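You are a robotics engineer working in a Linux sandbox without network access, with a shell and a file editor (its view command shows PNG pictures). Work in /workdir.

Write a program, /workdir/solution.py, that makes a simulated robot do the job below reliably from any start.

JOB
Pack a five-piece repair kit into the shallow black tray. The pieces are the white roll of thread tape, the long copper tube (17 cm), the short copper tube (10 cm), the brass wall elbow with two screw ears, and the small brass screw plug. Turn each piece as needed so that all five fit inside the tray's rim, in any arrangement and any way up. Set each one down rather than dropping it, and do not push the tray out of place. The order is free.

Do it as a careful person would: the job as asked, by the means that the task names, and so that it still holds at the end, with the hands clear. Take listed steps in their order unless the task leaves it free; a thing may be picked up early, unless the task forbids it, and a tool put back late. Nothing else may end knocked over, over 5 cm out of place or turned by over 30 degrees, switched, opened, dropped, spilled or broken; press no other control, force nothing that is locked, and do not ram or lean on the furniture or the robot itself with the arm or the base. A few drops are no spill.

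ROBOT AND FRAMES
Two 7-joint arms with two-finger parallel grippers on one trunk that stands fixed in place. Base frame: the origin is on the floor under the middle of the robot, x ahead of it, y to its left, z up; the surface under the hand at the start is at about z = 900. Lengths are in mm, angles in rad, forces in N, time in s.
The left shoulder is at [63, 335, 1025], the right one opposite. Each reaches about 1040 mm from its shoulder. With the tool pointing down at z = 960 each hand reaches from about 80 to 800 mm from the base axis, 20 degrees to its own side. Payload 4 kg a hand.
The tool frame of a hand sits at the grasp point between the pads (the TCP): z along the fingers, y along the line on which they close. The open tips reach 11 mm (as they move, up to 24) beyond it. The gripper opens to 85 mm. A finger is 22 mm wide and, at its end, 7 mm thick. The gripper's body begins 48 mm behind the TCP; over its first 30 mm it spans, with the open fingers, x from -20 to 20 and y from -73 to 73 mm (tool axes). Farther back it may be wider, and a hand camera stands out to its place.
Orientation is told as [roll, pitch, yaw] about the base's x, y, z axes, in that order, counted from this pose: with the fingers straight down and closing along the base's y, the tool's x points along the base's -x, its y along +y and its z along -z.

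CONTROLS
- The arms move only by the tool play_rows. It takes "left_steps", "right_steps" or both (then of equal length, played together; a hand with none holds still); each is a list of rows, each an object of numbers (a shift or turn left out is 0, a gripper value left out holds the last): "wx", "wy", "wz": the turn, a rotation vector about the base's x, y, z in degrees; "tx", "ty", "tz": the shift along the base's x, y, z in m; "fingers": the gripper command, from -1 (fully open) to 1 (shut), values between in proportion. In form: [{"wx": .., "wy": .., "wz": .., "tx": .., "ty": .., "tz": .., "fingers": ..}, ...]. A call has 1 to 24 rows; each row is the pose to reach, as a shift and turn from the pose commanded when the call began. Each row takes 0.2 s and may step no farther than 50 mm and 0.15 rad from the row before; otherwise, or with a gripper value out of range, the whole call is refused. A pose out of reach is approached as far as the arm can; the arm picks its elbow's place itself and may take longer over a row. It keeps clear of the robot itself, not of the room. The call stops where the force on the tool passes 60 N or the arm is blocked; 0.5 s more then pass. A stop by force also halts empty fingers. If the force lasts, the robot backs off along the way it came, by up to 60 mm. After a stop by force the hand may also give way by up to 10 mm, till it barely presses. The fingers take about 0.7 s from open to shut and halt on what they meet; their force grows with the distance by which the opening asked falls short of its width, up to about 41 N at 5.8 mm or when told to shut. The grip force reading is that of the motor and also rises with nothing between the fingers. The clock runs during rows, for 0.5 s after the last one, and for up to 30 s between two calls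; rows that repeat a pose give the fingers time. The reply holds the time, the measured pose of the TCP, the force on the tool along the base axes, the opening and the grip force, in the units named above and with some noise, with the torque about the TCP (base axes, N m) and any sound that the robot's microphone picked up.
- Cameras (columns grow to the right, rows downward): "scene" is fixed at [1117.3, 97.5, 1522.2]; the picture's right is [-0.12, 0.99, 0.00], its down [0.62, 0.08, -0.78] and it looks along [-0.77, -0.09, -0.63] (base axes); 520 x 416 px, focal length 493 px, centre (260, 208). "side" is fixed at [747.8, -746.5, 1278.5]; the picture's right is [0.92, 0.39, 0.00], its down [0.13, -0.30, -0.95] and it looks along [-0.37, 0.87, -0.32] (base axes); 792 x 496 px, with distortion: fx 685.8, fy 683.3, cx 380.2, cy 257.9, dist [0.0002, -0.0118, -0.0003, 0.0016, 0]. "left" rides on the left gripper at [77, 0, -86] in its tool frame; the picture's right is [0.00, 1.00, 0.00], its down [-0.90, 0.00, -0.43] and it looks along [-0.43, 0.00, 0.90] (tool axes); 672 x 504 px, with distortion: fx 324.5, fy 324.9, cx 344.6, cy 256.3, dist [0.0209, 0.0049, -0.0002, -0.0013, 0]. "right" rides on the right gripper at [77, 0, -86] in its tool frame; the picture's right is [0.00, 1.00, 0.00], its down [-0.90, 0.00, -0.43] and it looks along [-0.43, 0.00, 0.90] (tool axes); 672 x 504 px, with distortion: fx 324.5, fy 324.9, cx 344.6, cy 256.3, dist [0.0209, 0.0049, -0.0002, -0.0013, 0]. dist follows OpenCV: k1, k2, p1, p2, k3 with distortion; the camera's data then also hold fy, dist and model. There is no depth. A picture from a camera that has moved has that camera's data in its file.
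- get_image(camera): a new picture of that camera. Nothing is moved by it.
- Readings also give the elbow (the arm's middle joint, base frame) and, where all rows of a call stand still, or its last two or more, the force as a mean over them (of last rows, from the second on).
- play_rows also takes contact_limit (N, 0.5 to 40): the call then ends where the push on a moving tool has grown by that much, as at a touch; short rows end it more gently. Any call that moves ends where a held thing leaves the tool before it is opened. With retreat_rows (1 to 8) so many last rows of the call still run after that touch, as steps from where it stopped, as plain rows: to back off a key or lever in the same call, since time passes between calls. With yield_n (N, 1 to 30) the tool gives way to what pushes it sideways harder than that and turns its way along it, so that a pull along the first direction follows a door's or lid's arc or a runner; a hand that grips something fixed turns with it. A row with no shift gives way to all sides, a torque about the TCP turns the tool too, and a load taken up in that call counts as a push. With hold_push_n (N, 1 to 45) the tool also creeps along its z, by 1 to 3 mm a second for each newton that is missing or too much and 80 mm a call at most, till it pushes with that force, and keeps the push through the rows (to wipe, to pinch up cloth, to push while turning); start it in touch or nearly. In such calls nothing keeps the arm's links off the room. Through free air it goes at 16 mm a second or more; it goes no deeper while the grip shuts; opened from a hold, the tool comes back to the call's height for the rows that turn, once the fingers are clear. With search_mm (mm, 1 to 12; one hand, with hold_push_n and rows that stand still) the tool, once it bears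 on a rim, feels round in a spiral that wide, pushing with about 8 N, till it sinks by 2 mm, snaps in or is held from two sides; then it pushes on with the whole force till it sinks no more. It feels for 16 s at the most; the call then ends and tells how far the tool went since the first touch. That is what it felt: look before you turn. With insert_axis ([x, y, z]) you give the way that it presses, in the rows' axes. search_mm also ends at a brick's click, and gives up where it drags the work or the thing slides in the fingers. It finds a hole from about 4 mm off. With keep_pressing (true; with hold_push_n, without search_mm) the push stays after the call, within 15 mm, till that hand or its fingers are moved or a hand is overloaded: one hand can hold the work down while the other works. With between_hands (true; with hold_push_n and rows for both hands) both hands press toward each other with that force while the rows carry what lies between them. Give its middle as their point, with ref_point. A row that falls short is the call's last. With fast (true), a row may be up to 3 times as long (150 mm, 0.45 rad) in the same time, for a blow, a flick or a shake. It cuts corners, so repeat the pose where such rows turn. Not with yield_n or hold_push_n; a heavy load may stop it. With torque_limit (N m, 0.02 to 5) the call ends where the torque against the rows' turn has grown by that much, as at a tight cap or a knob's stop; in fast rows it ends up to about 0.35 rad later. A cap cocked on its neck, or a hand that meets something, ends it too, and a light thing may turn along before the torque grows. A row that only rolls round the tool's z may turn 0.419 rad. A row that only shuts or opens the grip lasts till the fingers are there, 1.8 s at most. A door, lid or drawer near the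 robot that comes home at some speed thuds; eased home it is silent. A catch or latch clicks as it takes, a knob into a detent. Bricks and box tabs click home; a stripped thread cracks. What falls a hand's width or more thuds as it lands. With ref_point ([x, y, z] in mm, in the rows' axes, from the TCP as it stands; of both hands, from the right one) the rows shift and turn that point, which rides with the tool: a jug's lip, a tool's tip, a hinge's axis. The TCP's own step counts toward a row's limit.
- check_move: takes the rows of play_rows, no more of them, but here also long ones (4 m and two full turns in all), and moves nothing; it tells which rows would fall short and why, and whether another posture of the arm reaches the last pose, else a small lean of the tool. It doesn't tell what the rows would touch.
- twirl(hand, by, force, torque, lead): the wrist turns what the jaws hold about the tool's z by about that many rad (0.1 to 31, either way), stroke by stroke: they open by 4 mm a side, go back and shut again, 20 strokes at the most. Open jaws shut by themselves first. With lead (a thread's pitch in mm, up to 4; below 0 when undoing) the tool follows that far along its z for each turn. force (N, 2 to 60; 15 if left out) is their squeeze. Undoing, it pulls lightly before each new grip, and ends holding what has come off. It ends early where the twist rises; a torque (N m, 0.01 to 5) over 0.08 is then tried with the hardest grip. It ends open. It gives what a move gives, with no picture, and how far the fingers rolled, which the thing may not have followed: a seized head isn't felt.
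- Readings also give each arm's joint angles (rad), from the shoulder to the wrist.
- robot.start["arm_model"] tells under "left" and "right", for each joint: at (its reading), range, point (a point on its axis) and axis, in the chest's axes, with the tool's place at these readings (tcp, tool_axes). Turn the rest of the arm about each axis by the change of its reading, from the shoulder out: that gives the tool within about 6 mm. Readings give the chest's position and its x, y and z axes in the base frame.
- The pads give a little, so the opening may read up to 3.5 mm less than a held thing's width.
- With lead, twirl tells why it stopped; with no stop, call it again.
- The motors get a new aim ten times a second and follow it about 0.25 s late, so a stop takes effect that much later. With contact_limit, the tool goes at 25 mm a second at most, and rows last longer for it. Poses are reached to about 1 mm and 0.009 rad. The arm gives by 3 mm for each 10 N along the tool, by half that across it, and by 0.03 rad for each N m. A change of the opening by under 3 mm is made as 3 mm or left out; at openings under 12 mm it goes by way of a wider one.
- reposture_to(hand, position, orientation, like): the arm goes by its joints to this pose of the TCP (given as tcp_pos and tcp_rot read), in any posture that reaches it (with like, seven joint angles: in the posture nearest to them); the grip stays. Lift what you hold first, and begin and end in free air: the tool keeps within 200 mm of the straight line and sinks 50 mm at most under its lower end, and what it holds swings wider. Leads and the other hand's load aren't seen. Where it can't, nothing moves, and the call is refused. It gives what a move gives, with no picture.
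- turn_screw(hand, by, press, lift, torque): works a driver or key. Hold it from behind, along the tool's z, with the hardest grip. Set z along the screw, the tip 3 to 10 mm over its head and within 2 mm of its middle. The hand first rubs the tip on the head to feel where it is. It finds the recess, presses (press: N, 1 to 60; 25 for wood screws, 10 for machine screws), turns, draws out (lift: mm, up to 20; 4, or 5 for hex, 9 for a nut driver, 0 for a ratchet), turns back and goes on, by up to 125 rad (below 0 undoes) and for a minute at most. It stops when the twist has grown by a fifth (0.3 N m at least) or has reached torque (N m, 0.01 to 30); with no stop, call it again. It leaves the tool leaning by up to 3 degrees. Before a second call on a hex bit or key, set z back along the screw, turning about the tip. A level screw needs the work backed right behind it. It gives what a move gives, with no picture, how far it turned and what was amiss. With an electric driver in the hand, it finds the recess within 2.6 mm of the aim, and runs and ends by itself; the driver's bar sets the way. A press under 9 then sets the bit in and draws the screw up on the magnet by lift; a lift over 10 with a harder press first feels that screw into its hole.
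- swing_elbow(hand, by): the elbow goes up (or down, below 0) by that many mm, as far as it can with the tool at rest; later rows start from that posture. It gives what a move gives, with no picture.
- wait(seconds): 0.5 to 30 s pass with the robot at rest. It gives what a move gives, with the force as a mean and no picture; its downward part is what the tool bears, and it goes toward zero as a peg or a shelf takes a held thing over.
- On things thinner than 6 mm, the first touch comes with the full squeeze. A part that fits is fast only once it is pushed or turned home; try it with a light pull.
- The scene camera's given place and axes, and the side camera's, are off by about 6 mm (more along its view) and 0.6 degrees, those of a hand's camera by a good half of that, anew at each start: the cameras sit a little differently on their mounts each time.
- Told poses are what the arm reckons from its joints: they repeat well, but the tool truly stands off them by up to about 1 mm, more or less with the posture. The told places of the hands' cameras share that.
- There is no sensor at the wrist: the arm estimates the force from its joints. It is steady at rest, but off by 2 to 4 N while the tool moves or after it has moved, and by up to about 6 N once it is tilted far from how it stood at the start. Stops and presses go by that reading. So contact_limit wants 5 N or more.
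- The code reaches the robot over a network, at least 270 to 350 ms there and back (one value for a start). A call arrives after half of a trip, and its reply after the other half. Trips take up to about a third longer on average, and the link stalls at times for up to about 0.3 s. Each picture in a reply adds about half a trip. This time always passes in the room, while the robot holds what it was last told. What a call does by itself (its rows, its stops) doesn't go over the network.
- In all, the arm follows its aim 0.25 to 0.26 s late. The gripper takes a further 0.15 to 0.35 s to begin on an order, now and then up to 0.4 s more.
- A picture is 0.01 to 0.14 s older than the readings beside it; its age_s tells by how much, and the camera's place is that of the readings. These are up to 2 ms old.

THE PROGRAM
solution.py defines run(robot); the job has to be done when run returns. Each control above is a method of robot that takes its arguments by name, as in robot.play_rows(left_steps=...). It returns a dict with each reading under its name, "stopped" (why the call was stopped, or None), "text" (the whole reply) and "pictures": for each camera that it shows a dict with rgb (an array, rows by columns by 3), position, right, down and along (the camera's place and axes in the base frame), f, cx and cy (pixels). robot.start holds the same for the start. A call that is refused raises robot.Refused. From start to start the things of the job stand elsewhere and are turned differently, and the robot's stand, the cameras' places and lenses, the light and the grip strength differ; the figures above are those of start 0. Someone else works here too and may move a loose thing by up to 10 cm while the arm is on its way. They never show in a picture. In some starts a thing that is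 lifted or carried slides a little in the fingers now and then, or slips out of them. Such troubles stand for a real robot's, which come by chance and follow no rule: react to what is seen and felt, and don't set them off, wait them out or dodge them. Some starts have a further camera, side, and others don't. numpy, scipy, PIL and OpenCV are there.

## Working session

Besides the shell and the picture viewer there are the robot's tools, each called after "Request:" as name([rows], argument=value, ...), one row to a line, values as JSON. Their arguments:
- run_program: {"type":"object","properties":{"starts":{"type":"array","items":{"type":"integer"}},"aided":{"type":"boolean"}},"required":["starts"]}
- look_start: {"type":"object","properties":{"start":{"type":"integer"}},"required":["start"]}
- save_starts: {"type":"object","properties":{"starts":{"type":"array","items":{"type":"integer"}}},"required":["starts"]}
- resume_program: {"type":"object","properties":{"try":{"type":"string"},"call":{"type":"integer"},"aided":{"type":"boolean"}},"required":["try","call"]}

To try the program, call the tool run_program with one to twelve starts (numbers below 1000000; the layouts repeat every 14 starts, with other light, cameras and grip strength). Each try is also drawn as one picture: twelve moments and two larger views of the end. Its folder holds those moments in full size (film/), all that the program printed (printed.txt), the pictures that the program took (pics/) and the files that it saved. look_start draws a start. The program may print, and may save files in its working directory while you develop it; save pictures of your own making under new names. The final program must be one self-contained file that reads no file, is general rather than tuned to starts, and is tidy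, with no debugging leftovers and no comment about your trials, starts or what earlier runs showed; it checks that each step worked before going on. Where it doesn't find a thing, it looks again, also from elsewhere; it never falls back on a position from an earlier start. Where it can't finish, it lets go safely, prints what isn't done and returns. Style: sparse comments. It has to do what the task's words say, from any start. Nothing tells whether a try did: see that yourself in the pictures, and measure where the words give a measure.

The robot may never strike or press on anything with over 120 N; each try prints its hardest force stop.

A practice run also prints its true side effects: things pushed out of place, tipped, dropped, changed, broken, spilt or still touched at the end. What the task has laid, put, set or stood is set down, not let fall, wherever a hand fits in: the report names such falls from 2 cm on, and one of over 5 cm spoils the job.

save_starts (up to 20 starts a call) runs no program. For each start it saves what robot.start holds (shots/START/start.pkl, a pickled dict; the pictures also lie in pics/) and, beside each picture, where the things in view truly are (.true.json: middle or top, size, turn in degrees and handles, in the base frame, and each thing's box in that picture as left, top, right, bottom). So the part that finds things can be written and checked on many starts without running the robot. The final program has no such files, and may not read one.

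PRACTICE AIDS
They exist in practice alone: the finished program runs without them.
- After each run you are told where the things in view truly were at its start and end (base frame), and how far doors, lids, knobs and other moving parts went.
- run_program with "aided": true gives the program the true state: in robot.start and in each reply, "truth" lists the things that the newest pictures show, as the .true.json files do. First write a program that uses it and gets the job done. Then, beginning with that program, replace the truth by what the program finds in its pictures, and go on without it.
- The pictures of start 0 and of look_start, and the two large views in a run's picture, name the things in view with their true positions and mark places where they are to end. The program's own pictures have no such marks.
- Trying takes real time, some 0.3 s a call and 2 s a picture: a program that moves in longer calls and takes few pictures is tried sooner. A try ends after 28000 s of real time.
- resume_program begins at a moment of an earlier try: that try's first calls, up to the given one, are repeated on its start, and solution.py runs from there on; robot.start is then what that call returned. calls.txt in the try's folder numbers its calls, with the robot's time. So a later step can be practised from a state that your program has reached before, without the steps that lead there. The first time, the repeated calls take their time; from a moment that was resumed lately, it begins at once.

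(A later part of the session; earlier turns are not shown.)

```bash
cd /workdir; cat src/d_world.py src/e_arm.py
```

```text
# ---------------------------------------------------------------- what is known of the bench

GOOD_MATCH, GOOD_RIM = 0.68, 0.7
TALL = 95.0


def dense(points, count, radius):
    """The points thinned out evenly, without those that have fewer than count neighbours."""
    points = points[np.unique(np.round(points / 1.5) @ (1, 1e3, 1e7), return_index=True)[1]]
    return points[cKDTree(points).query(points, [count])[0][:, 0] < radius]


class World:
    """The pieces, the tray, a cloud of points on all else that stands there, and where bare bench was seen.

    Thin parts that stick out of tall things may not show in the cloud, so the halo holds the space round
    those things that no camera has seen through.
    """

    def __init__(self):
        self.pieces, self.tray, self.bench = make_pieces(), Tray(), NOMINAL_BENCH
        self.held = None
        self.cloud = self.halo = np.empty((0, 3))
        self.grid = Grid(*WORK_AREA, 4.0)
        self.bare = np.zeros(self.grid.shape, np.uint8)

    def others(self, piece=None):
        return [other for other in self.pieces if other.found and other not in (piece, self.held)]

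    def over_tray(self, point):
        return self.tray.found and self.tray.beyond_wall(point)[0] < 0

    def support(self, point):
        return self.bench + Tray.FLOOR * self.over_tray(point)

    def is_inside(self, piece):
        return piece.found and piece.seen and self.tray.found and not piece.leans \
            and self.tray.beyond_wall(moved(piece.pose, piece.corners)).max() < 3.5

    def take_in(self, pairs, more_views=()):
        """Bring everything up to date with some stereo pairs."""
        views = [view for pair in pairs for view in pair] + list(more_views)
        self.find_tray(views)
        for piece in self.pieces:
            if piece.found and piece is not self.held:
                self.follow(piece, views)
        for piece in self.pieces:
            if not piece.found and piece is not self.held:
                self.search(piece, views)
        for pair in pairs:
            self.scan(*pair)
        self.forget_points_on_known_things()

    def scan(self, a, b):
        points = stereo_points(a, b)
        solid = self.solid_points(points, a, b)
        self.halo = np.r_[self.halo, self.space_round(solid[solid[:, 2] > self.bench + TALL])]
        for view in (a, b):
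            depth = np.zeros(view.shape, np.float32)
            depth[view.index(points)] = view.distance(points)
            depth = cv2.morphologyEx(depth, cv2.MORPH_CLOSE, disc(2))
            self.cloud, self.halo = [old[depth[view.index(old)] < view.distance(old) - 8] for old in (self.cloud, self.halo)]
        self.bare[self.grid.index(points[np.abs(points[:, 2] - self.bench) < 4])] = 1
        self.cloud = dense(np.r_[self.cloud, solid], 8, 5)

    def solid_points(self, points, a, b):
        """Those stereo points that stand out from the bench and are no fringe of a known thing."""
        known = [part for piece in self.others() for part in piece.parts_at(piece.pose)]
        if self.tray.found:
            known.append(moved(self.tray.pose, box(*np.outer(Tray.OUTER, (-1, 1)), (0, Tray.RIM))))
        fringe = np.any([cv2.dilate(view.silhouette(known), disc(8))[view.index(points)] for view in (a, b)], axis=0)
        noise = 3 + (a.distance(points) / 180) ** 2
        height = points[:, 2] - self.bench
        within = ((points[:, :2] > WORK_AREA[0]) & (points[:, :2] < WORK_AREA[1])).all(axis=1)
        return points[within & (height > np.where(fringe, 55, noise)) & (height < 260)]

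    def space_round(self, points):
        points = dense(points, 200, 60)
        layers = np.zeros((*self.grid.shape, 27), np.uint8)
        layers[(*self.grid.index(points), np.round((points[:, 2] - self.bench) / 10).astype(int))] = 1
        cells = np.argwhere(cv2.dilate(layers, disc(11)))
        return np.c_[self.grid.to_world(cells[:, :2]), self.bench + 10 * cells[:, 2]]

    def forget_points_on_known_things(self):
        grid = Grid(*WORK_AREA, 2.0)
        self.cloud = self.cloud[cv2.dilate(self.known_heights(grid), disc(3))[grid.index(self.cloud)] == 0]
        self.bare[self.known_heights(self.grid) > 0] = 1

    def find_tray(self, views):
        tray = self.tray
        if tray.found:
            pose, contrast, in_sight = tray.fit(views, tray.pose, 4)
            if in_sight < 0.8 or min(view.distance(pose[:3, 3]) for view in views) > 400:
                return
            tray.found = contrast > GOOD_RIM
        if not tray.found:
            fits = [tray.fit(views, guess, 8) for guess in tray.guesses(views, self.bench)]
            pose, contrast, _ = max((fit for fit in fits if fit[2] > 0.6), key=lambda fit: fit[1], default=(None, 0, 0))
            tray.found = contrast > GOOD_RIM
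            if tray.found and tray.pose is not None and pose[:3, 0] @ tray.pose[:3, 0] < 0:
                pose = pose @ flat_frame(0, 0, 0, np.pi)
        if tray.found:
            tray.pose = pose

    def follow(self, piece, views):
        evidence = Evidence(piece, views, piece.pose, self.others(piece))
        if evidence.in_sight > 0.75 and evidence.scale > 1.0:
            quality, pose, leans = self.match(piece, evidence, piece.pose)
            piece.found = quality > GOOD_MATCH
            if piece.found:
                piece.pose, piece.leans, piece.seen = pose, leans, True

    def search(self, piece, views):
        matches = []
        for x, y, yaw in piece.guesses(views, Grid(*WORK_AREA, 2.0), self.bench):
            guess = piece.laid(piece.rests[0], x, y, yaw, self.support((x, y, 0)))
            evidence = Evidence(piece, views, guess, self.others(piece))
            if evidence.in_sight > 0.5:
                pose = self.match(piece, evidence, guess)[1]
                evidence = Evidence(piece, views, pose, self.others(piece))
                if evidence.in_sight > 0.5:
                    matches.append(self.match(piece, evidence, pose))
        quality, pose, leans = max(matches, key=lambda match: match[0], default=(0, None, False))
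        if quality > GOOD_MATCH:
            piece.pose, piece.leans, piece.found, piece.seen = pose, leans, True, True

    def match(self, piece, evidence, near):
        """The quality and pose of the best fit round a pose, and whether the piece leans or lies on something."""
        x, y, yaw, support = *near[:2, 3], heading(near[:, 0]), self.support(near[:3, 3])
        turns = np.arange(24) * np.pi / 12 if len(piece.rests) > 1 else [0]
        groups = [[piece.laid(rest, x, y, yaw + turn, support) for turn in turns] for rest in piece.rests]
        upright = sorted(groups[0], key=evidence.overlap)[-2:]
        fallen = sorted(sum(groups[1:], []), key=evidence.overlap)[-5:]
        flat = max((evidence.fit(pose) for pose in upright + fallen),
                   key=lambda pose: evidence.quality(pose) + 0.04 * (pose[2, 2] > 0.99))
        quality = evidence.quality(flat)
        if 0.35 < quality < 0.88 and len(evidence.windows) > 1:
            free = max((evidence.fit(pose, FREE, 6.0, rounds=3) for pose in (flat, near)), key=evidence.quality)
            if evidence.quality(free) > quality + 0.06 and free[2, 3] > flat[2, 3] + 3 \
                    and np.linalg.norm((free - flat)[:3, 3]) < 60 and self.is_propped(piece, free, support):
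                return evidence.quality(free), free, True
        return quality, flat, False

    def is_propped(self, piece, pose, support):
        """Whether something stands under the piece that is high enough to hold it in this pose."""
        grid, body = Grid(pose[:2, 3] - 110, pose[:2, 3] + 110, 1.0), moved(pose, piece.sparse)
        prop = self.bench + self.heights(grid, piece)[grid.index(body)].max()
        return prop > support + 5 and support - 4 < body[:, 2].min() < prop + 6

    def known_heights(self, grid, without=None, reserved=()):
        heights = np.zeros(grid.shape, np.float32)
        if self.tray.pose is not None:
            for half, height in ((Tray.OUTER, Tray.RIM), (Tray.INNER - grid.cell, Tray.FLOOR)):
                grid.paint(heights, moved(self.tray.pose, box(*np.outer(half, (-1, 1)), [0])), height)
        parts = [part for piece in self.others(without) for part in piece.parts_at(piece.pose)]
        for part in sorted(parts + list(reserved), key=lambda part: part[:, 2].max()):
            grid.paint(heights, part, part[:, 2].max() - self.bench)
        return heights

    def heights(self, grid, without=None, reserved=()):
        """The height over the bench of all that stands on it."""
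        heights = self.known_heights(grid, without, reserved)
        points = np.r_[self.cloud, self.halo]
        np.maximum.at(heights, grid.index(points), points[:, 2] - self.bench)
        heights[[0, -1]] = heights[:, [0, -1]] = 0
        return heights

    def ground(self):
        return cv2.morphologyEx(self.bare, cv2.MORPH_CLOSE, disc(3)) > 0

    def ceiling(self):
        """How high a thing has to pass over each spot. What wasn't seen is taken to be as high as its surroundings."""
        heights = self.heights(self.grid)
        heights = np.where(self.ground(), heights, cv2.dilate(heights, disc(8)))
        return self.bench + np.maximum(cv2.dilate(heights, disc(4)) + 16, 32)


class Relief:
    """The sideways room at every height round a spot."""
    LEVELS = np.r_[np.arange(5, 60, 3), np.arange(60, 270, 15)]

    def __init__(self, world, centre, without, reach=220, cell=1.0, ground_only=False, reserved=()):
        self.grid, self.bench = Grid(centre[:2] - reach, centre[:2] + reach, cell), world.bench
        heights = world.heights(self.grid, without, reserved)
        if ground_only:
            spots = self.grid.to_world(np.moveaxis(np.indices(self.grid.shape), 0, 2))
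            heights = np.maximum(heights, 20 * ~world.ground()[world.grid.index(spots)])
        self.top = self.bench + heights.max() + 20
        self.room = cell * np.minimum([cv2.distanceTransform((heights <= level).view(np.uint8), cv2.DIST_L2, 5)
                                       for level in self.LEVELS], 100)

    def clearance(self, points, shifts=np.zeros((1, 2))):
        """The least room round these points, for each level shift of them."""
        points = points[points[:, 2] < self.top]
        level = np.maximum(np.searchsorted(self.LEVELS, points[:, 2] - self.bench - 2) - 1, 0)
        return self.room[(level, *self.grid.index(points[:, :2] + shifts[:, None]))].min(axis=1, initial=100)


# ---------------------------------------------------------------- the arms

class Arm:
    """Moves by aims (x, y, z, yaw, pitch), with the yaw counted through as the wrist turns."""
    UPPER, FOREARM, HAND = 420.8, 314.3, 309.5

    def __init__(self, robot, name):
        self.robot, self.name, self.side = robot, name, 1 if name == 'left' else -1
        self.reading = robot.start
        self.shoulder = robot.start['chest position'] + np.dot(robot.start['arm_model'][name]['point'][1],
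                                                               robot.start['chest axes'])
        self.fix, self.cast = np.zeros(9), np.zeros(2)
        self.missed = []

    def read(self, name):
        return np.array(self.reading[f'{self.name}_{name}'])

    @property
    def gap(self):
        return float(self.read('finger_gap'))

    @property
    def told_tool(self):
        return frame(self.read('tcp_pos'), Rotation.from_euler('xyz', self.read('tcp_rot')).as_rotvec()) \
            @ frame(rotvec=(0, np.pi, 0))

    @property
    def aim(self):
        position, (_, pitch, yaw) = self.read('tcp_pos') + self.fix[:3], self.read('tcp_rot')
        rough = self.middle_yaw(position) - self.side * self.read('joint angles')[6]
        return np.r_[position, rough + wrapped(yaw - rough), pitch]

    def middle_yaw(self, position):
        return heading(position[:3] - self.shoulder) + self.side * np.pi

    def unwound(self, aim):
        middle = self.middle_yaw(aim)
        return np.r_[aim[:3], middle + wrapped(aim[3] - middle), aim[4]]

    def slack(self, aim):
        """Roughly how far inside its limits the arm is at an aim, in mm."""
        pointing = np.array([-np.cos(aim[3]) * np.sin(aim[4]), -np.sin(aim[3]) * np.sin(aim[4]), -np.cos(aim[4])])
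        wrist = aim[:3] - self.HAND * pointing - self.shoulder
        stretch = np.linalg.norm(wrist)
        bend = np.arccos(np.clip((self.FOREARM ** 2 + stretch ** 2 - self.UPPER ** 2) / (2 * self.FOREARM * stretch), -1, 1))
        slope = np.arcsin(wrist[2] / stretch) - bend
        forearm = np.r_[np.cos(slope) * wrist[:2] / np.linalg.norm(wrist[:2]), np.sin(slope)]
        if any(np.linalg.norm((aim - missed) * (1, 1, 0.2, 60, 100)) < 25 for missed in self.missed):
            return -1.0
        return min(718 - stretch, stretch - 300, 200 * (1.98 - np.arccos(np.clip(forearm @ pointing, -1, 1))),
                   100 * (np.pi - 0.45 - abs(aim[3] - self.middle_yaw(aim))))

    def row(self, aim, gap):
        start, goal = self.told_tool, tool_frame(aim)
        shift = (goal[:3, 3] - self.fix[:3] - start[:3, 3]) / 1000
        turn = Rotation.from_matrix(goal[:3, :3] @ start[:3, :3].T).as_rotvec(degrees=True)
        if turn[2] * (aim[3] - self.aim[3]) < -90:
            turn *= 1 - 360 / np.linalg.norm(turn)
        row = dict(zip(('tx', 'ty', 'tz', 'wx', 'wy', 'wz'), map(float, np.r_[shift, turn])))
        return row if gap is None else dict(row, **self.fingers(gap))

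    @staticmethod
    def fingers(gap):
        return {'fingers': float(np.clip(1 - gap / 42.5, -1, 1))}

    def play(self, rows, **options):
        self.reading = self.robot.play_rows(**{f'{self.name}_steps': rows}, **options)
        return self.reading['stopped']

    def reaches(self, aims):
        """Whether the arm, from its present posture, gets through these aims."""
        chosen = np.unique(np.linspace(0, len(aims) - 1, 24).round().astype(int))
        rows = [self.row(aims[k], None) for k in chosen]
        return 'fall short' not in self.robot.check_move(**{f'{self.name}_steps': rows})['text']

    def fresh_posture(self):
        """Keep the tool's pose, but bring the joints near the middles of their ranges."""
        aim = self.aim
        like = [-self.side * heading(aim[:3] - self.shoulder), 0.3, 0, 1.4, 0, 1.6, self.side * (self.middle_yaw(aim) - aim[3])]
        self.reading = self.robot.reposture_to(hand=self.name, position=self.read('tcp_pos').tolist(),
                                               orientation=self.read('tcp_rot').tolist(), like=list(map(float, like)))

    def follow(self, aims, gap=None):
        """Go through aims that lie a row apart."""
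        for k in range(0, len(aims), 22):
            if self.play([self.row(aim, gap) for aim in aims[k:k + 22]]):
                raise Setback(f"the {self.name} arm stopped: {self.reading['stopped']}")
            if np.linalg.norm((self.aim - aims[k:k + 22][-1]) * (1, 1, 1, 100, 100)) > 7:
                self.missed.append(aims[-1])
                raise Setback(f'the {self.name} arm fell short')

    def go(self, aim, gap=None, step=30.0):
        self.follow(spaced([self.aim, aim], step)[1:], gap)

    def rise_and_follow(self, aims, gap=None):
        """The fingers move only once the hand is up at the first aim."""
        if aims[0, 2] > self.aim[2] + 2:
            self.go(aims[0], step=15.0)
        self.follow(aims[1:], gap)

    def feel_down(self, aim, slow):
        """Line up over an aim and sink to it, the last slow mm gently, or to a touch. Returns the height left.

        The force reading can jump as the arm sets off, so a touch high up counts only when it comes again.
        """
        stalls = 0
        for _ in range(6):
            before = self.aim
            over, near = raised(aim, before[2] - aim[2]), raised(aim, min(slow, before[2] - aim[2]))
            aims = [*spaced([before, over, near], 4.5)[1:], *spaced([near, aim], 2.1)[1:]]
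            touched = self.play([self.row(each, None) for each in aims[:24]], contact_limit=5)
            left = self.aim[2] - aim[2]
            stalls = stalls + 1 if touched and before[2] - self.aim[2] < 2 else 0
            if left < 2.5 or (touched and left < slow - 4) or stalls == 2:
                break
        return left

    def set_fingers(self, gap):
        self.play([self.fingers(gap)])

    def holds(self, width):
        return width - 6 < self.gap < width + 4

    def view_of(self, picture):
        view = View(picture, self.told_tool, self.gap, self.fix)
        view.chroma -= self.cast
        return view

    def look(self):
        return self.view_of(self.robot.get_image(camera=self.name)['pictures'][self.name])

    def look_twice(self):
        """A stereo pair; the second picture is taken BASELINE further along the tool's y."""
        first = self.look()
        self.go(aside(self.aim, BASELINE))
        return first, self.look()


BASELINE = 50.0


def aside(aim, by):
    return aim + by * np.array([-np.sin(aim[3]), np.cos(aim[3]), 0, 0, 0])


def spaced(corners, step):
    """Aims along straight lines, at most step mm and a matching turn apart."""
    aims = [corners[0]]
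    for a, b in zip(corners, corners[1:]):
        count = int(max(np.linalg.norm((b - a)[:3]) / step, np.linalg.norm((b - a)[3:]) / min(0.02 + step / 200, 0.13))) + 1
        aims += list(np.linspace(a, b, count + 1)[1:])
    return np.array(aims)
```

```bash
cd /workdir; cat src/f_plan.py
```

```text
# ---------------------------------------------------------------- planning

# Each piece's place in the tray, in the order of packing: its middle, and the line on which the fingers close.
SLOTS = {'tape': (-45, 28.5, 0), 'elbow': (60, 31.5, 0), 'plug': (62, -40, 0),
         'short tube': (-41, -31, np.pi / 2), 'long tube': (1, -10.5, np.pi / 2)}
PITCHES = (0.0, 0.15, -0.15, 0.3, -0.3, 0.42, 0.54)
RELEASE = 7.0
LEAST_ROOM = 2.0


@dataclass
class Grip:
    """A way to pinch a piece: the point between the pads, the height of the tips and the closing line."""
    middle: np.ndarray
    tips: float
    closing: float
    width: float
    offset: float
    overlap: float

    def aim(self, yaw, pitch):
        z = self.tips + tip_depth(self.width) * np.cos(pitch) + 11 * abs(np.sin(pitch))
        back = (z - self.middle[2]) * np.tan(pitch)
        return np.array([self.middle[0] + back * np.cos(yaw), self.middle[1] + back * np.sin(yaw), z, yaw, pitch])


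def pinch(piece, closing, offset, rise):
    """The piece's width between fingers that reach down to rise over its underside, and the grip if it holds."""
    axes = flat_frame(*piece.pose[:2, 3], 0, closing - np.pi / 2)
    points = moved(np.linalg.inv(axes) @ piece.pose, piece.points)
    band = points[np.abs(points[:, 0] - offset) < 12]
    tips = band[:, 2].min(initial=np.inf) + rise
    band = band[band[:, 2] > tips - 2]
    if len(band) == 0:
        return np.inf, None
    low, high = band[:, 1].min(), band[:, 1].max()
    one, other = band[band[:, 1] < low + 0.8][:, ::2], band[band[:, 1] > high - 0.8][:, ::2]
    opposed = one[cKDTree(other).query(one)[0] < 2.5]
    if high - low > 66 or len(opposed) == 0:
        return high - low, None
    x, z = (opposed.min(axis=0) + opposed.max(axis=0)) / 2
    overlap = opposed[:, 1].max() - tips
    middle = moved(axes, np.array([offset, (low + high) / 2, z]))
    return high - low, Grip(middle, tips, closing, high - low, offset, overlap) if abs(x - offset) < 6 and overlap > 4.5 else None


def grips_on(piece):
    """The pinches in which the piece won't turn, taken as low as it allows."""
    closings = heading(piece.pose[:, 0]) + np.arange(60) * np.pi / 60
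    grips = {}
    for offset, rise in itertools.product(piece.grip_offsets, (2.5, 7.0, 23.5)):
        widths, found = zip(*[pinch(piece, closing, offset, rise) for closing in closings])
        for k, grip in enumerate(found):
            if grip and grip.width < min(widths[(k + n) % 60] for n in (-2, -1, 1, 2)) + 0.4:
                grips.setdefault((offset, k), grip)
    return list(grips.values())


@dataclass
class Pick:
    arm: Arm
    grip: Grip
    aim: np.ndarray
    opening: float
    merit: float


def picks_of(piece, arms, world):
    """The best pick for each arm and each way in which the piece can sit in the hand."""
    relief, best = Relief(world, piece.pose[:3, 3], piece), {}
    for grip, arm, flip, pitch in itertools.product(grips_on(piece), arms, (-1, 1), PITCHES):
        aim = arm.unwound(grip.aim(grip.closing + flip * np.pi / 2, pitch))
        slack = min(arm.slack(aim), arm.slack(raised(aim, 70)))
        if slack < 0 or grip.overlap - 11 * abs(np.sin(pitch)) < 4:
            continue
        for spare in (12, 7):
            hand = np.r_[hand_points(round(grip.width + spare)), hand_points(round(grip.width))]
            room = relief.clearance(moved(tool_frame(aim), hand))[0]
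            merit = min(room, 10) + 0.5 * spare + 0.03 * min(slack, 40) - max(10 * pitch, -16 * pitch) - 0.02 * abs(grip.offset) \
                - 0.3 * abs(aim[3] - arm.aim[3]) + 0.3 * min(grip.overlap, 18)
            kind = (arm, pitch, grip.offset * flip, round(grip.width / 3))
            if room >= LEAST_ROOM and (kind not in best or merit > best[kind].merit):
                best[kind] = Pick(arm, grip, aim, grip.width + spare, merit)
            if room >= 10:
                break
    return list(best.values())


def push_for(piece, arms, world):
    """An arm and two aims: a level stroke of the shut fingers that brings a hemmed-in piece into the open."""
    centre, lengths = piece.pose[:3, 3], np.arange(0, 105, 5)
    relief, ground = Relief(world, centre, piece, 320), world.ground()
    body = moved(piece.pose, piece.sparse)
    untouched = body[[relief.clearance(point[None])[0] > 2.5 for point in body]]
    hands = [moved(tool_frame(grip.aim(grip.closing + np.pi / 2, 0)), hand_points(round(grip.width + RELEASE)))
             for grip in grips_on(piece)]
    best = (0.0, None)
    for direction in heading(piece.pose[:, 0]) + np.arange(24) * np.pi / 12:
        axes = flat_frame(*centre[:2], 0, direction)
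        shifts = np.outer(lengths, axes[:2, 0])
        passable = (relief.clearance(untouched, shifts) > 0) & ground[world.grid.index(centre[:2] + 1.4 * shifts)]
        room = np.max([relief.clearance(hand, shifts) for hand in hands or [body]], axis=0)
        gains = np.where(lengths >= 20, np.minimum(room, 8) - LEAST_ROOM - 0.02 * lengths, 0)
        local = moved(np.linalg.inv(axes), body)
        for tips, side, quarter, pitch in itertools.product((world.support(centre) + 3, world.bench + Tray.RIM + 6),
                                                            (0, -5, 5, -11, 11), range(4), (0, 0.3, 0.54)):
            beside = np.abs(local[:, 1] - side)
            if (gains * passable).max() <= best[0] or not np.any((beside < 7) & (local[:, 2] > tips + 6)):
                continue
            behind = moved(axes, np.array([local[beside < 15, 0].min() - 17 - 20 * pitch, side, tips + 6]))
            aim = Grip(behind, tips, 0, 0, 0, 0).aim(direction + quarter * np.pi / 2, pitch)
            clear = relief.clearance(moved(tool_frame(aim), hand_points(0)), shifts) >= LEAST_ROOM
            merits = np.minimum.accumulate(clear & passable) * gains - 0.1 * abs(side) - pitch
            for arm in arms:
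                start = arm.unwound(aim)
                end = start + (*shifts[merits.argmax()], 0, 0, 0)
                if merits.max() > best[0] and min(map(arm.slack, (start, end, raised(start, 70)))) > 0:
                    best = (merits.max(), (arm, start, end))
    return best[1]


@dataclass
class Goal:
    """Where a piece may be set down: at one of some spots, with the fingers closing along one of some lines."""
    piece: Piece
    relief: Relief
    support: float
    spots: np.ndarray
    costs: np.ndarray
    closings: np.ndarray
    wanted_room: float = 3.5
    least_room: float = LEAST_ROOM
    leeway: float = np.inf

    def best(self, arm, held, pitch, width):
        """The merit and aim of the best way to set the piece down; held is its pose in the tool's frame.

        For the sake of reach, a spot may be taken that is worse than the best by leeway.
        """
        best = (-np.inf, None)
        for closing, flip in itertools.product(self.closings, (-1, 1)):
            if flip < 0 and best[0] > self.wanted_room - 0.3:
                break
            aim = np.array([0, 0, 0, closing + flip * np.pi / 2, pitch])
            body = moved(tool_frame(aim) @ held, self.piece.sparse)
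            axes = flat_frame(0, 0, 0, self.closings[0])[:2, :2]
            middle = axes @ ((body[:, :2] @ axes).min(axis=0) + (body[:, :2] @ axes).max(axis=0)) / 2
            aim[:3] = *-middle, self.support - body[:, 2].min()
            footprint = np.c_[body[:, :2] - middle, np.full(len(body), self.support)]
            hand = moved(tool_frame(aim), hand_points(round(width + RELEASE)))
            room = self.relief.clearance(np.r_[footprint, hand], self.spots)
            merits = np.where(room < self.least_room, -np.inf, np.minimum(room, self.wanted_room) - self.costs)
            for k in np.argsort(-merits):
                if merits[k] <= max(best[0] - 0.3, merits.max() - self.leeway):
                    break
                there = arm.unwound(aim + (*self.spots[k], 0, 0, 0))
                slack = min(arm.slack(there), arm.slack(raised(there, 50)))
                if slack > 0:
                    best = max(best, (merits[k] + 0.01 * min(slack - 30, 0), there), key=lambda option: option[0])
                    break
        return best


def spots_round(centre, reach, step):
    return box(*[np.arange(-reach, reach + 1, step)] * 2, [0]) + centre


def level_pitch(piece, held, pitch):
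    """The pitch at which the held piece lies most nearly at rest."""
    pitches = pitch + np.linspace(-0.4, 0.4, 81)
    heights = [piece.height_of_origin(tool_frame((0, 0, 0, 0, p)) @ held) for p in pitches]
    return float(np.clip(pitches[np.argmin(heights)], -0.4, 0.6))


def route(world, arm, goal, points, step):
    """Aims that lead the points (in the tool's frame) to a goal: low, and over bare bench where possible."""
    ceiling = world.ceiling()
    toll = 3.0 * ~world.ground() + cv2.dilate(world.heights(world.grid), disc(7)).clip(0, 16) / 16
    start, options = arm.aim, []
    normal = np.array([start[1] - goal[1], goal[0] - start[0], 0, 0, 0])
    length = np.linalg.norm(normal)
    detours = [start + (goal - start) * share + normal / length * side for share in (0.25, 0.5, 0.75)
               for side in (-180, -120, -60, 60, 120, 180) if world.held and length > 120]
    for via in [(start + goal) / 2] + [via for via in detours if arm.slack(via) > 20]:
        aims = spaced([start, via, goal], step)
        needed = np.array([aim[2] + (ceiling[world.grid.index(p)] - p[:, 2]).max()
                           for aim in aims for p in [moved(tool_frame(aim), points)]])
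        cost = np.linalg.norm(np.diff(aims[:, :2], axis=0), axis=1).sum() \
            + step * np.sum(0.1 * (needed - needed.min()) + toll[world.grid.index(aims)])
        if not world.held:
            needed = np.maximum(needed + 15, aims[:, 2])
        needed[[0, -1]] = np.maximum(needed[[0, -1]], (start[2], goal[2]))
        apart = np.abs(np.subtract.outer(*[np.arange(len(aims))] * 2))
        aims[:, 2] = (needed - 0.8 * step * np.maximum(apart - 1, 0)).max(axis=1)
        options.append((cost, aims))
    return min(options, key=lambda option: option[0])[1]


def viewpoints(world, arms, target, distance):
    """Arms and aims for a stereo look at a target, the handiest first."""
    ceiling, options = world.ceiling(), []
    for arm, yaw, pitch in itertools.product(arms, np.arange(16) * np.pi / 8, (0.25, 0.45, 0.7)):
        tool = tool_frame((0, 0, 0, yaw, pitch))
        middle = arm.unwound(np.r_[target - moved(tool, CAMERA + distance * SIGHT), yaw, pitch])
        ends = [aside(middle, side * BASELINE / 2) for side in (-1, 1)]
        hand = np.concatenate([moved(tool_frame(end), hand_points(85)) for end in ends])
        lift = max((ceiling[world.grid.index(hand)] - hand[:, 2]).max() + 15, 0)
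        slack = min(arm.slack(raised(end, lift)) for end in ends)
        if slack > 0:
            cost = lift + 100 * abs(pitch - 0.45) + 15 * abs(middle[3] - arm.aim[3]) - min(slack, 40) \
                + 0.1 * np.linalg.norm(middle[:3] - arm.aim[:3]) + 0.3 * np.linalg.norm(target - arm.shoulder)
            options.append((cost, arm, raised(ends[0], lift)))
    return [option[1:] for option in sorted(options, key=lambda option: option[0])]
```

```bash
cd /workdir; cat src/g_job.py
```

```text
# ---------------------------------------------------------------- the job

# Aims of the left arm; those of the right arm mirror them.
STATIONS = ((540, 330, 1190, 1.57, 0.45), (360, 300, 1190, 3.14, 0.45), (680, 270, 1200, 3.14, 0.65))
MORE_STATIONS = ((560, 120, 1180, 2.6, 0.5), (690, 480, 1180, 3.6, 0.7), (420, 520, 1180, 4.2, 0.45))
PARKED = (340, 560, 1160, 3.14, 0.0)
HOVER = 42.0
MOST_TRIES = 7


class Packer:
    def __init__(self, robot):
        self.robot, self.world = robot, World()
        self.arms = Arm(robot, 'left'), Arm(robot, 'right')
        self.pieces = sorted(self.world.pieces, key=lambda piece: list(SLOTS).index(piece.name))
        self.mirror = None
        self.carrier = self.held_pose = self.held_width = None

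    def pack(self):
        self.first_survey()
        for _ in range(MOST_TRIES * len(self.pieces)):
            piece = self.next_piece()
            if piece is None:
                break
            piece.tries += 1
            try:
                self.transfer(piece)
            except (Setback, self.robot.Refused) as setback:
                print(f'{piece.name}: {setback}')
                self.free_hand()
        for arm in self.arms:
            self.attempt(self.park, arm)
        missing = [piece.name for piece in self.pieces if not self.world.is_inside(piece)]
        print(f"Not done: {', '.join(missing)} not seen lying in the tray." if missing else 'All five pieces are in the tray.')

    def attempt(self, step, *arguments):
        try:
            return step(*arguments)
        except (Setback, self.robot.Refused) as setback:
            print(setback)

    def next_piece(self):
        """The long tube comes last, since it leaves the fingers no room for the short one."""
        left = [piece for piece in self.pieces
                if piece.tries < MOST_TRIES and not (piece.set_down and self.world.is_inside(piece))]
        if any(piece.name == 'short tube' for piece in left):
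            left = [piece for piece in left if piece.name != 'long tube' or self.world.over_tray(self.place_of(piece))]
        return min(left, key=lambda piece: piece.tries // 3, default=None)

    @staticmethod
    def place_of(piece):
        return np.zeros(3) if piece.pose is None else piece.pose[:3, 3]

    # Moving about

    def way(self, arm, goal, gap=None):
        piece = self.world.held
        points = np.concatenate([hand_points(round(g)) for g in (arm.gap, gap) if g is not None])[::2]
        if piece:
            points = np.r_[points, moved(self.held_pose, piece.sparse)]
        return route(self.world, arm, goal, points, 16.0 if piece else 32.0)

    def travel(self, arm, goal, gap=None, onward=()):
        """Go over to the goal, or above it, if the arm will also get through the onward aims from there."""
        for may_unwind in (not self.world.held, False):
            aims = self.way(arm, goal, gap)
            if arm.reaches([*aims, *(spaced([aims[-1], *onward], 32.0) if onward else ())]):
                return arm.rise_and_follow(aims, gap)
            if not may_unwind:
                break
            self.unwind(arm)
        arm.missed.append(onward[-1] if onward and arm.reaches(aims) else goal)
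        raise Setback(f'the {arm.name} arm does not reach there')

    def unwind(self, arm):
        """Give an arm whose joints have come near their ends a fresh posture, where it has room to swing."""
        goal = self.mirrored(arm, PARKED)
        for _ in range(4):
            self.attempt(arm.rise_and_follow, self.way(arm, goal))
            if np.linalg.norm(arm.aim[:2] - goal[:2]) < 30:
                return arm.fresh_posture()

    def mirrored(self, arm, aim):
        return np.array(aim) * (1, arm.side, 1, arm.side, 1)

    def park(self, arm):
        goal = self.mirrored(arm, PARKED)
        if np.linalg.norm(arm.aim[:2] - goal[:2]) > 30:
            self.travel(arm, goal, 85)

    def make_way_for(self, arm):
        self.park(self.arms[arm is self.arms[0]])

    # Looking

    def sweep(self, stations):
        return [pair for station in stations for arm in self.arms for pair in self.attempt(self.visit, arm, station) or ()]

    def visit(self, arm, station):
        other = self.arms[arm is self.arms[0]]
        if abs(other.aim[1] - station[1] * arm.side) < 320:
            self.park(other)
        self.travel(arm, aside(self.mirrored(arm, station), -BASELINE / 2), 85)
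        return [arm.look_twice()]

    def first_survey(self):
        at_start = [arm.view_of(self.robot.start['pictures'][arm.name]) for arm in self.arms]
        pairs = self.sweep(STATIONS)
        views = at_start + [view for pair in pairs for view in pair]
        self.world.bench = calibrate(views, [arm.fix for arm in self.arms])
        for arm in self.arms:
            own = [view for view in views if view.fix is arm.fix]
            arm.cast = colour_cast(own)
            for view in own:
                view.chroma -= arm.cast
        self.world.take_in(pairs, at_start)

    def look_at(self, target, distance, variant=0):
        options = viewpoints(self.world, self.arms, np.r_[target[:2], self.world.bench + 10], distance)
        if not options:
            return
        arm, aim = options[3 * variant % len(options)]
        self.make_way_for(arm)
        self.travel(arm, aim, 85)
        self.world.take_in([arm.look_twice()])

    def locate(self, thing, name, distance, variant=0):
        """Look closely at a piece or the tray; if it isn't there, look round it and then everywhere."""
        def round_about():
            if thing.pose is not None:
                self.look_at(thing.pose[:3, 3], 310, variant + 1)

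        searches = [round_about, lambda: self.world.take_in(self.sweep(STATIONS)),
                    lambda: self.world.take_in(self.sweep(MORE_STATIONS))]
        for _ in range(6):
            if thing.pose is not None and (thing.found or len(searches) == 3):
                expected = thing.pose[:3, 3].copy()
                self.look_at(expected, distance, variant)
                if thing.found and np.linalg.norm(thing.pose[:3, 3] - expected) < 40:
                    return
            if not thing.found:
                if not searches:
                    break
                searches.pop(0)()
        raise Setback(f'the {name} was not found')

    # Choosing

    def slot_of(self, piece):
        """A piece's place in the tray. The layout is mirrored so that the tubes come near the left arm."""
        tray = self.world.tray.pose
        if self.mirror is None:
            self.mirror = np.where(moved(np.linalg.inv(tray), self.arms[0].shoulder)[:2] > 0, -1, 1)
        u, v, closing = SLOTS[piece.name]
        return moved(tray, np.r_[self.mirror * (u, v), 0]), heading(tray[:, 0]) + closing

    def slot_goal(self, piece):
        world, (slot, closing) = self.world, self.slot_of(piece)
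        floor, reserved, turns = world.bench + Tray.FLOOR, [], np.zeros(1)
        if not isinstance(piece, Tube):
            turns = np.array([0, 1, -1, 2, -2, 3, -3, 4, -4, 5, -5, 6]) * np.pi / 12
            reserved = [part for tube in self.pieces if isinstance(tube, Tube) and not world.is_inside(tube)
                        for part in tube.parts_at(tube.laid(tube.rests[0], *self.slot_of(tube)[0][:2],
                                                            heading(world.tray.pose[:, 0]), floor))]
        spots = spots_round(slot, 9, 1.0)
        return Goal(piece, Relief(world, slot, piece, reserved=reserved), floor, spots[:, :2],
                    0.08 * np.linalg.norm(spots - slot, axis=1), closing + turns, leeway=0.2)

    def tray_goal(self, piece):
        world, (slot, closing) = self.world, self.slot_of(piece)
        centre = world.tray.pose[:3, 3]
        spots = spots_round(centre, 105, 3.0)
        spots = spots[world.tray.beyond_wall(spots) < -9]
        return Goal(piece, Relief(world, centre, piece, 280), world.bench + Tray.FLOOR, spots[:, :2],
                    0.005 * np.linalg.norm(spots - slot, axis=1), closing + np.arange(12) * np.pi / 12)

    def bench_goal(self, piece, next_arm=None):
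        world = self.world
        centre = world.tray.pose[:3, 3]
        spots = spots_round(centre, 330, 15.0)
        spots = spots[(world.tray.beyond_wall(spots) > 30) & world.ground()[world.grid.index(spots)]]
        if next_arm:
            spots = spots[np.linalg.norm((spots - next_arm.shoulder)[:, :2], axis=1) < 620]
        return Goal(piece, Relief(world, centre, piece, 500, 2.0, ground_only=True), world.bench, spots[:, :2],
                    0.02 * np.linalg.norm(spots - centre, axis=1), np.arange(4) * np.pi / 4, 28.0, 10.0)

    def strays(self, piece):
        """The other pieces in the tray that lie away from their places."""
        return [other for other in self.world.others(piece) if self.world.over_tray(other.pose[:3, 3])
                and (other.leans or np.linalg.norm((other.pose[:3, 3] - self.slot_of(other)[0])[:2]) > 5.5)]

    def choose(self, piece, picks, goal):
        best = (-np.inf, None, None)
        for pick in sorted(picks, key=lambda pick: -pick.merit):
            if pick.merit + 2 * goal.wanted_room < best[0] or (best[1] and goal.leeway > 1):
                break
            held = np.linalg.inv(tool_frame(pick.aim)) @ piece.pose
            merit, aim = goal.best(pick.arm, held, level_pitch(piece, held, pick.aim[4]), pick.grip.width)
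            best = max(best, (pick.merit + 2 * merit, pick, aim), key=lambda option: option[0])
        return best[1:]

    def plan(self, piece, picks):
        """The pick, the kind of goal and the aim there: into the tray if possible, else to a better spot."""
        world = self.world
        host = min(self.arms, key=lambda arm: np.linalg.norm(arm.shoulder - world.tray.pose[:3, 3]))
        in_tray = world.over_tray(piece.pose[:3, 3])
        goals = [self.slot_goal]
        if not in_tray and not any(pick.arm is host and abs(pick.aim[4]) < 0.2 for pick in picks):
            goals.append(functools.partial(self.bench_goal, next_arm=host))
        strays = [other for other in self.strays(piece) if other.set_down and other.tries < 3]
        if not strays:
            goals += [self.tray_goal, self.bench_goal][:1 + in_tray]
        for make_goal in goals:
            pick, aim = self.choose(piece, picks, make_goal(piece))
            if pick:
                return pick, make_goal, aim
        piece.set_down = world.is_inside(piece)
        for other in strays:
            other.set_down = False
            piece.tries += 1
        raise Setback('there is no room to set it down' if picks else 'there is no room to take it')

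    # Handling

    def transfer(self, piece):
        if not self.world.tray.found:
            self.locate(self.world.tray, 'tray', 230)
        self.locate(piece, piece.name, 190, piece.tries - 1)
        picks = picks_of(piece, self.arms, self.world)
        if not picks and not self.world.is_inside(piece):
            return self.push_free(piece)
        pick, make_goal, aim = self.plan(piece, picks)
        self.make_way_for(pick.arm)
        self.travel(pick.arm, raised(pick.aim, HOVER), pick.opening, [pick.aim, raised(pick.aim, 50), raised(aim, 50), aim])
        self.take(piece, pick)
        self.put(piece, make_goal, aim)
        if piece.set_down:
            self.locate(self.world.tray, 'tray', 230)
            if not piece.seen:
                self.locate(piece, piece.name, 210)

    def push_free(self, piece):
        push = push_for(piece, self.arms, self.world)
        if push is None:
            raise Setback('there is no room to take it')
        arm, start, end = push
        self.make_way_for(arm)
        self.travel(arm, raised(start, HOVER), 0, [start, end])
        self.confirm(piece, arm, 6)
        if arm.feel_down(start, 4) > 2.5:
            raise Setback('the fingers met something on the way down')
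        arm.play([arm.row(aim, None) for aim in spaced([start, end], 4.5)[1:]], contact_limit=8)
        piece.pose, piece.seen = frame(arm.aim[:3] - start[:3]) @ piece.pose, False
        back = arm.aim + 5 * (start - end) / np.linalg.norm(start - end)
        arm.follow(spaced([arm.aim, back, raised(back, HOVER)], 12.0)[1:])

    def take(self, piece, pick):
        world, arm = self.world, pick.arm
        self.confirm(piece, arm, 6)
        grip = min(grips_on(piece) or [pick.grip], key=lambda grip: np.linalg.norm(grip.middle - pick.grip.middle)
                   + 50 * abs(wrapped(grip.closing - pick.grip.closing, np.pi)))
        aim = grip.aim(pick.aim[3] + wrapped(grip.closing - pick.grip.closing, np.pi), pick.aim[4])
        if arm.feel_down(aim, 4) > 2.5:
            raise Setback('the fingers met something on the way down')
        self.confirm(piece, arm, 5)
        arm.set_fingers(0)
        if not arm.holds(grip.width):
            gap = arm.gap
            arm.set_fingers(max(pick.opening, gap + RELEASE))
            raise Setback(f'the fingers closed to {gap:.0f} mm')
        world.held, piece.set_down = piece, False
        self.carrier, self.held_width = arm, max(grip.width, arm.gap)
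        self.held_pose = np.linalg.inv(tool_frame(arm.aim)) @ piece.pose
        self.held_pose[1, 3] = (np.linalg.inv(tool_frame(aim)) @ piece.pose)[1, 3]

    def confirm(self, piece, arm, tolerance):
        """Check from where the hand stands that the piece still lies there, and refine its pose."""
        evidence = Evidence(piece, [arm.look()], piece.pose, self.world.others(piece))
        if evidence.in_sight < 0.25:
            return
        pose = evidence.fit(piece.pose, step=2.0)
        if evidence.quality(pose) < GOOD_MATCH - 0.1 or np.linalg.norm((pose - piece.pose)[:3, 3]) > tolerance:
            piece.found = False
            raise Setback('it is no longer where it was seen')
        if evidence.in_sight > 0.6:
            piece.pose = pose

    def check_grip(self):
        if not self.carrier.holds(self.held_width):
            raise Setback('it has left the fingers')

    def look_in_hand(self):
        """Follow a piece that has slid down, or swung, in the fingers. Returns the view with the piece masked."""
        piece, view = self.world.held, self.carrier.look()
        expected = view.tool @ self.held_pose
        evidence = Evidence(piece, [view], expected, self.world.others(piece))
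        pads = view.tool @ frame((0, 0, self.held_pose[2, 3]))
        swings = np.linspace(-0.6, 0.6, 31) if isinstance(piece, Tube) else [0]
        options = [frame((0, 0, -drop)) @ pads @ frame(rotvec=(0, swing, 0)) @ np.linalg.inv(pads) @ expected
                   for swing in swings for drop in range(0, 6 if isinstance(piece, Tube) else 22, 2)]
        pose = max(options, key=lambda option: evidence.overlap(option) + evidence.coverage(option))
        if evidence.coverage(pose) > max(evidence.coverage(expected) + 0.06, 0.75):
            self.held_pose = np.linalg.inv(view.tool) @ pose
        view.clear &= cv2.dilate(view.silhouette(piece.parts_at(view.tool @ self.held_pose)), disc(6)) == 0
        return view

    def put(self, piece, make_goal, aim):
        world, arm = self.world, self.carrier
        for _ in range(4):
            self.travel(arm, raised(aim, HOVER - 6))
            self.check_grip()
            self.check_tray(self.look_in_hand())
            goal, before = make_goal(piece), aim
            goal.least_room /= 2
            aim = goal.best(arm, self.held_pose, level_pitch(piece, self.held_pose, arm.aim[4]), self.held_width)[1]
            if aim is None:
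                raise Setback('there is no room to set it down')
            if np.linalg.norm((aim - before) * (1, 1, 0.5, 60, 60)) < 12:
                break
        in_tray = goal.support > world.bench
        left = arm.feel_down(raised(aim, -8), 18) - 8
        self.check_grip()
        if left > (13 if in_tray else 25):
            raise Setback('it does not come down')
        self.let_go(in_tray)

    def check_tray(self, view):
        """Refine the tray's pose from a view over it; the tray may have been moved meanwhile."""
        tray = self.world.tray
        pose, contrast, in_sight = tray.fit([view], tray.pose, 0)
        if in_sight > 0.25 and self.world.over_tray(view.tool[:3, 3]):
            if contrast < 0.5 * GOOD_RIM:
                tray.found = False
                raise Setback('the tray is no longer where it was seen')
            if in_sight > 0.45:
                tray.pose = pose

    def let_go(self, in_tray):
        piece, arm = self.world.held, self.carrier
        piece.pose = tool_frame(arm.aim) @ self.held_pose
        piece.leans, piece.seen, piece.set_down = False, False, in_tray
        self.world.held = None
        arm.set_fingers(self.held_width + RELEASE)
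        arm.go(raised(arm.aim, HOVER), step=12.0)

    def free_hand(self):
        """After a setback: note where a lost piece may lie, or set a held one down on the bench."""
        piece, arm = self.world.held, self.carrier
        if piece and arm.holds(self.held_width):
            self.attempt(self.put_aside, piece)
        if self.world.held and arm.holds(self.held_width):
            self.attempt(self.put_straight_down)
        if self.world.held:
            piece.pose = piece.laid(piece.rests[0], *arm.aim[:2], arm.aim[3], self.world.bench)
            piece.found, self.world.held = False, None

    def put_aside(self, piece):
        aim = self.bench_goal(piece).best(self.carrier, self.held_pose, self.carrier.aim[4], self.held_width)[1]
        if aim is not None:
            self.put(piece, self.bench_goal, aim)

    def put_straight_down(self):
        aim = self.carrier.aim
        self.carrier.feel_down(np.r_[aim[:2], self.world.bench + 10, aim[3:]], 0)
        self.let_go(False)


def run(robot):
    Packer(robot).pack()
```

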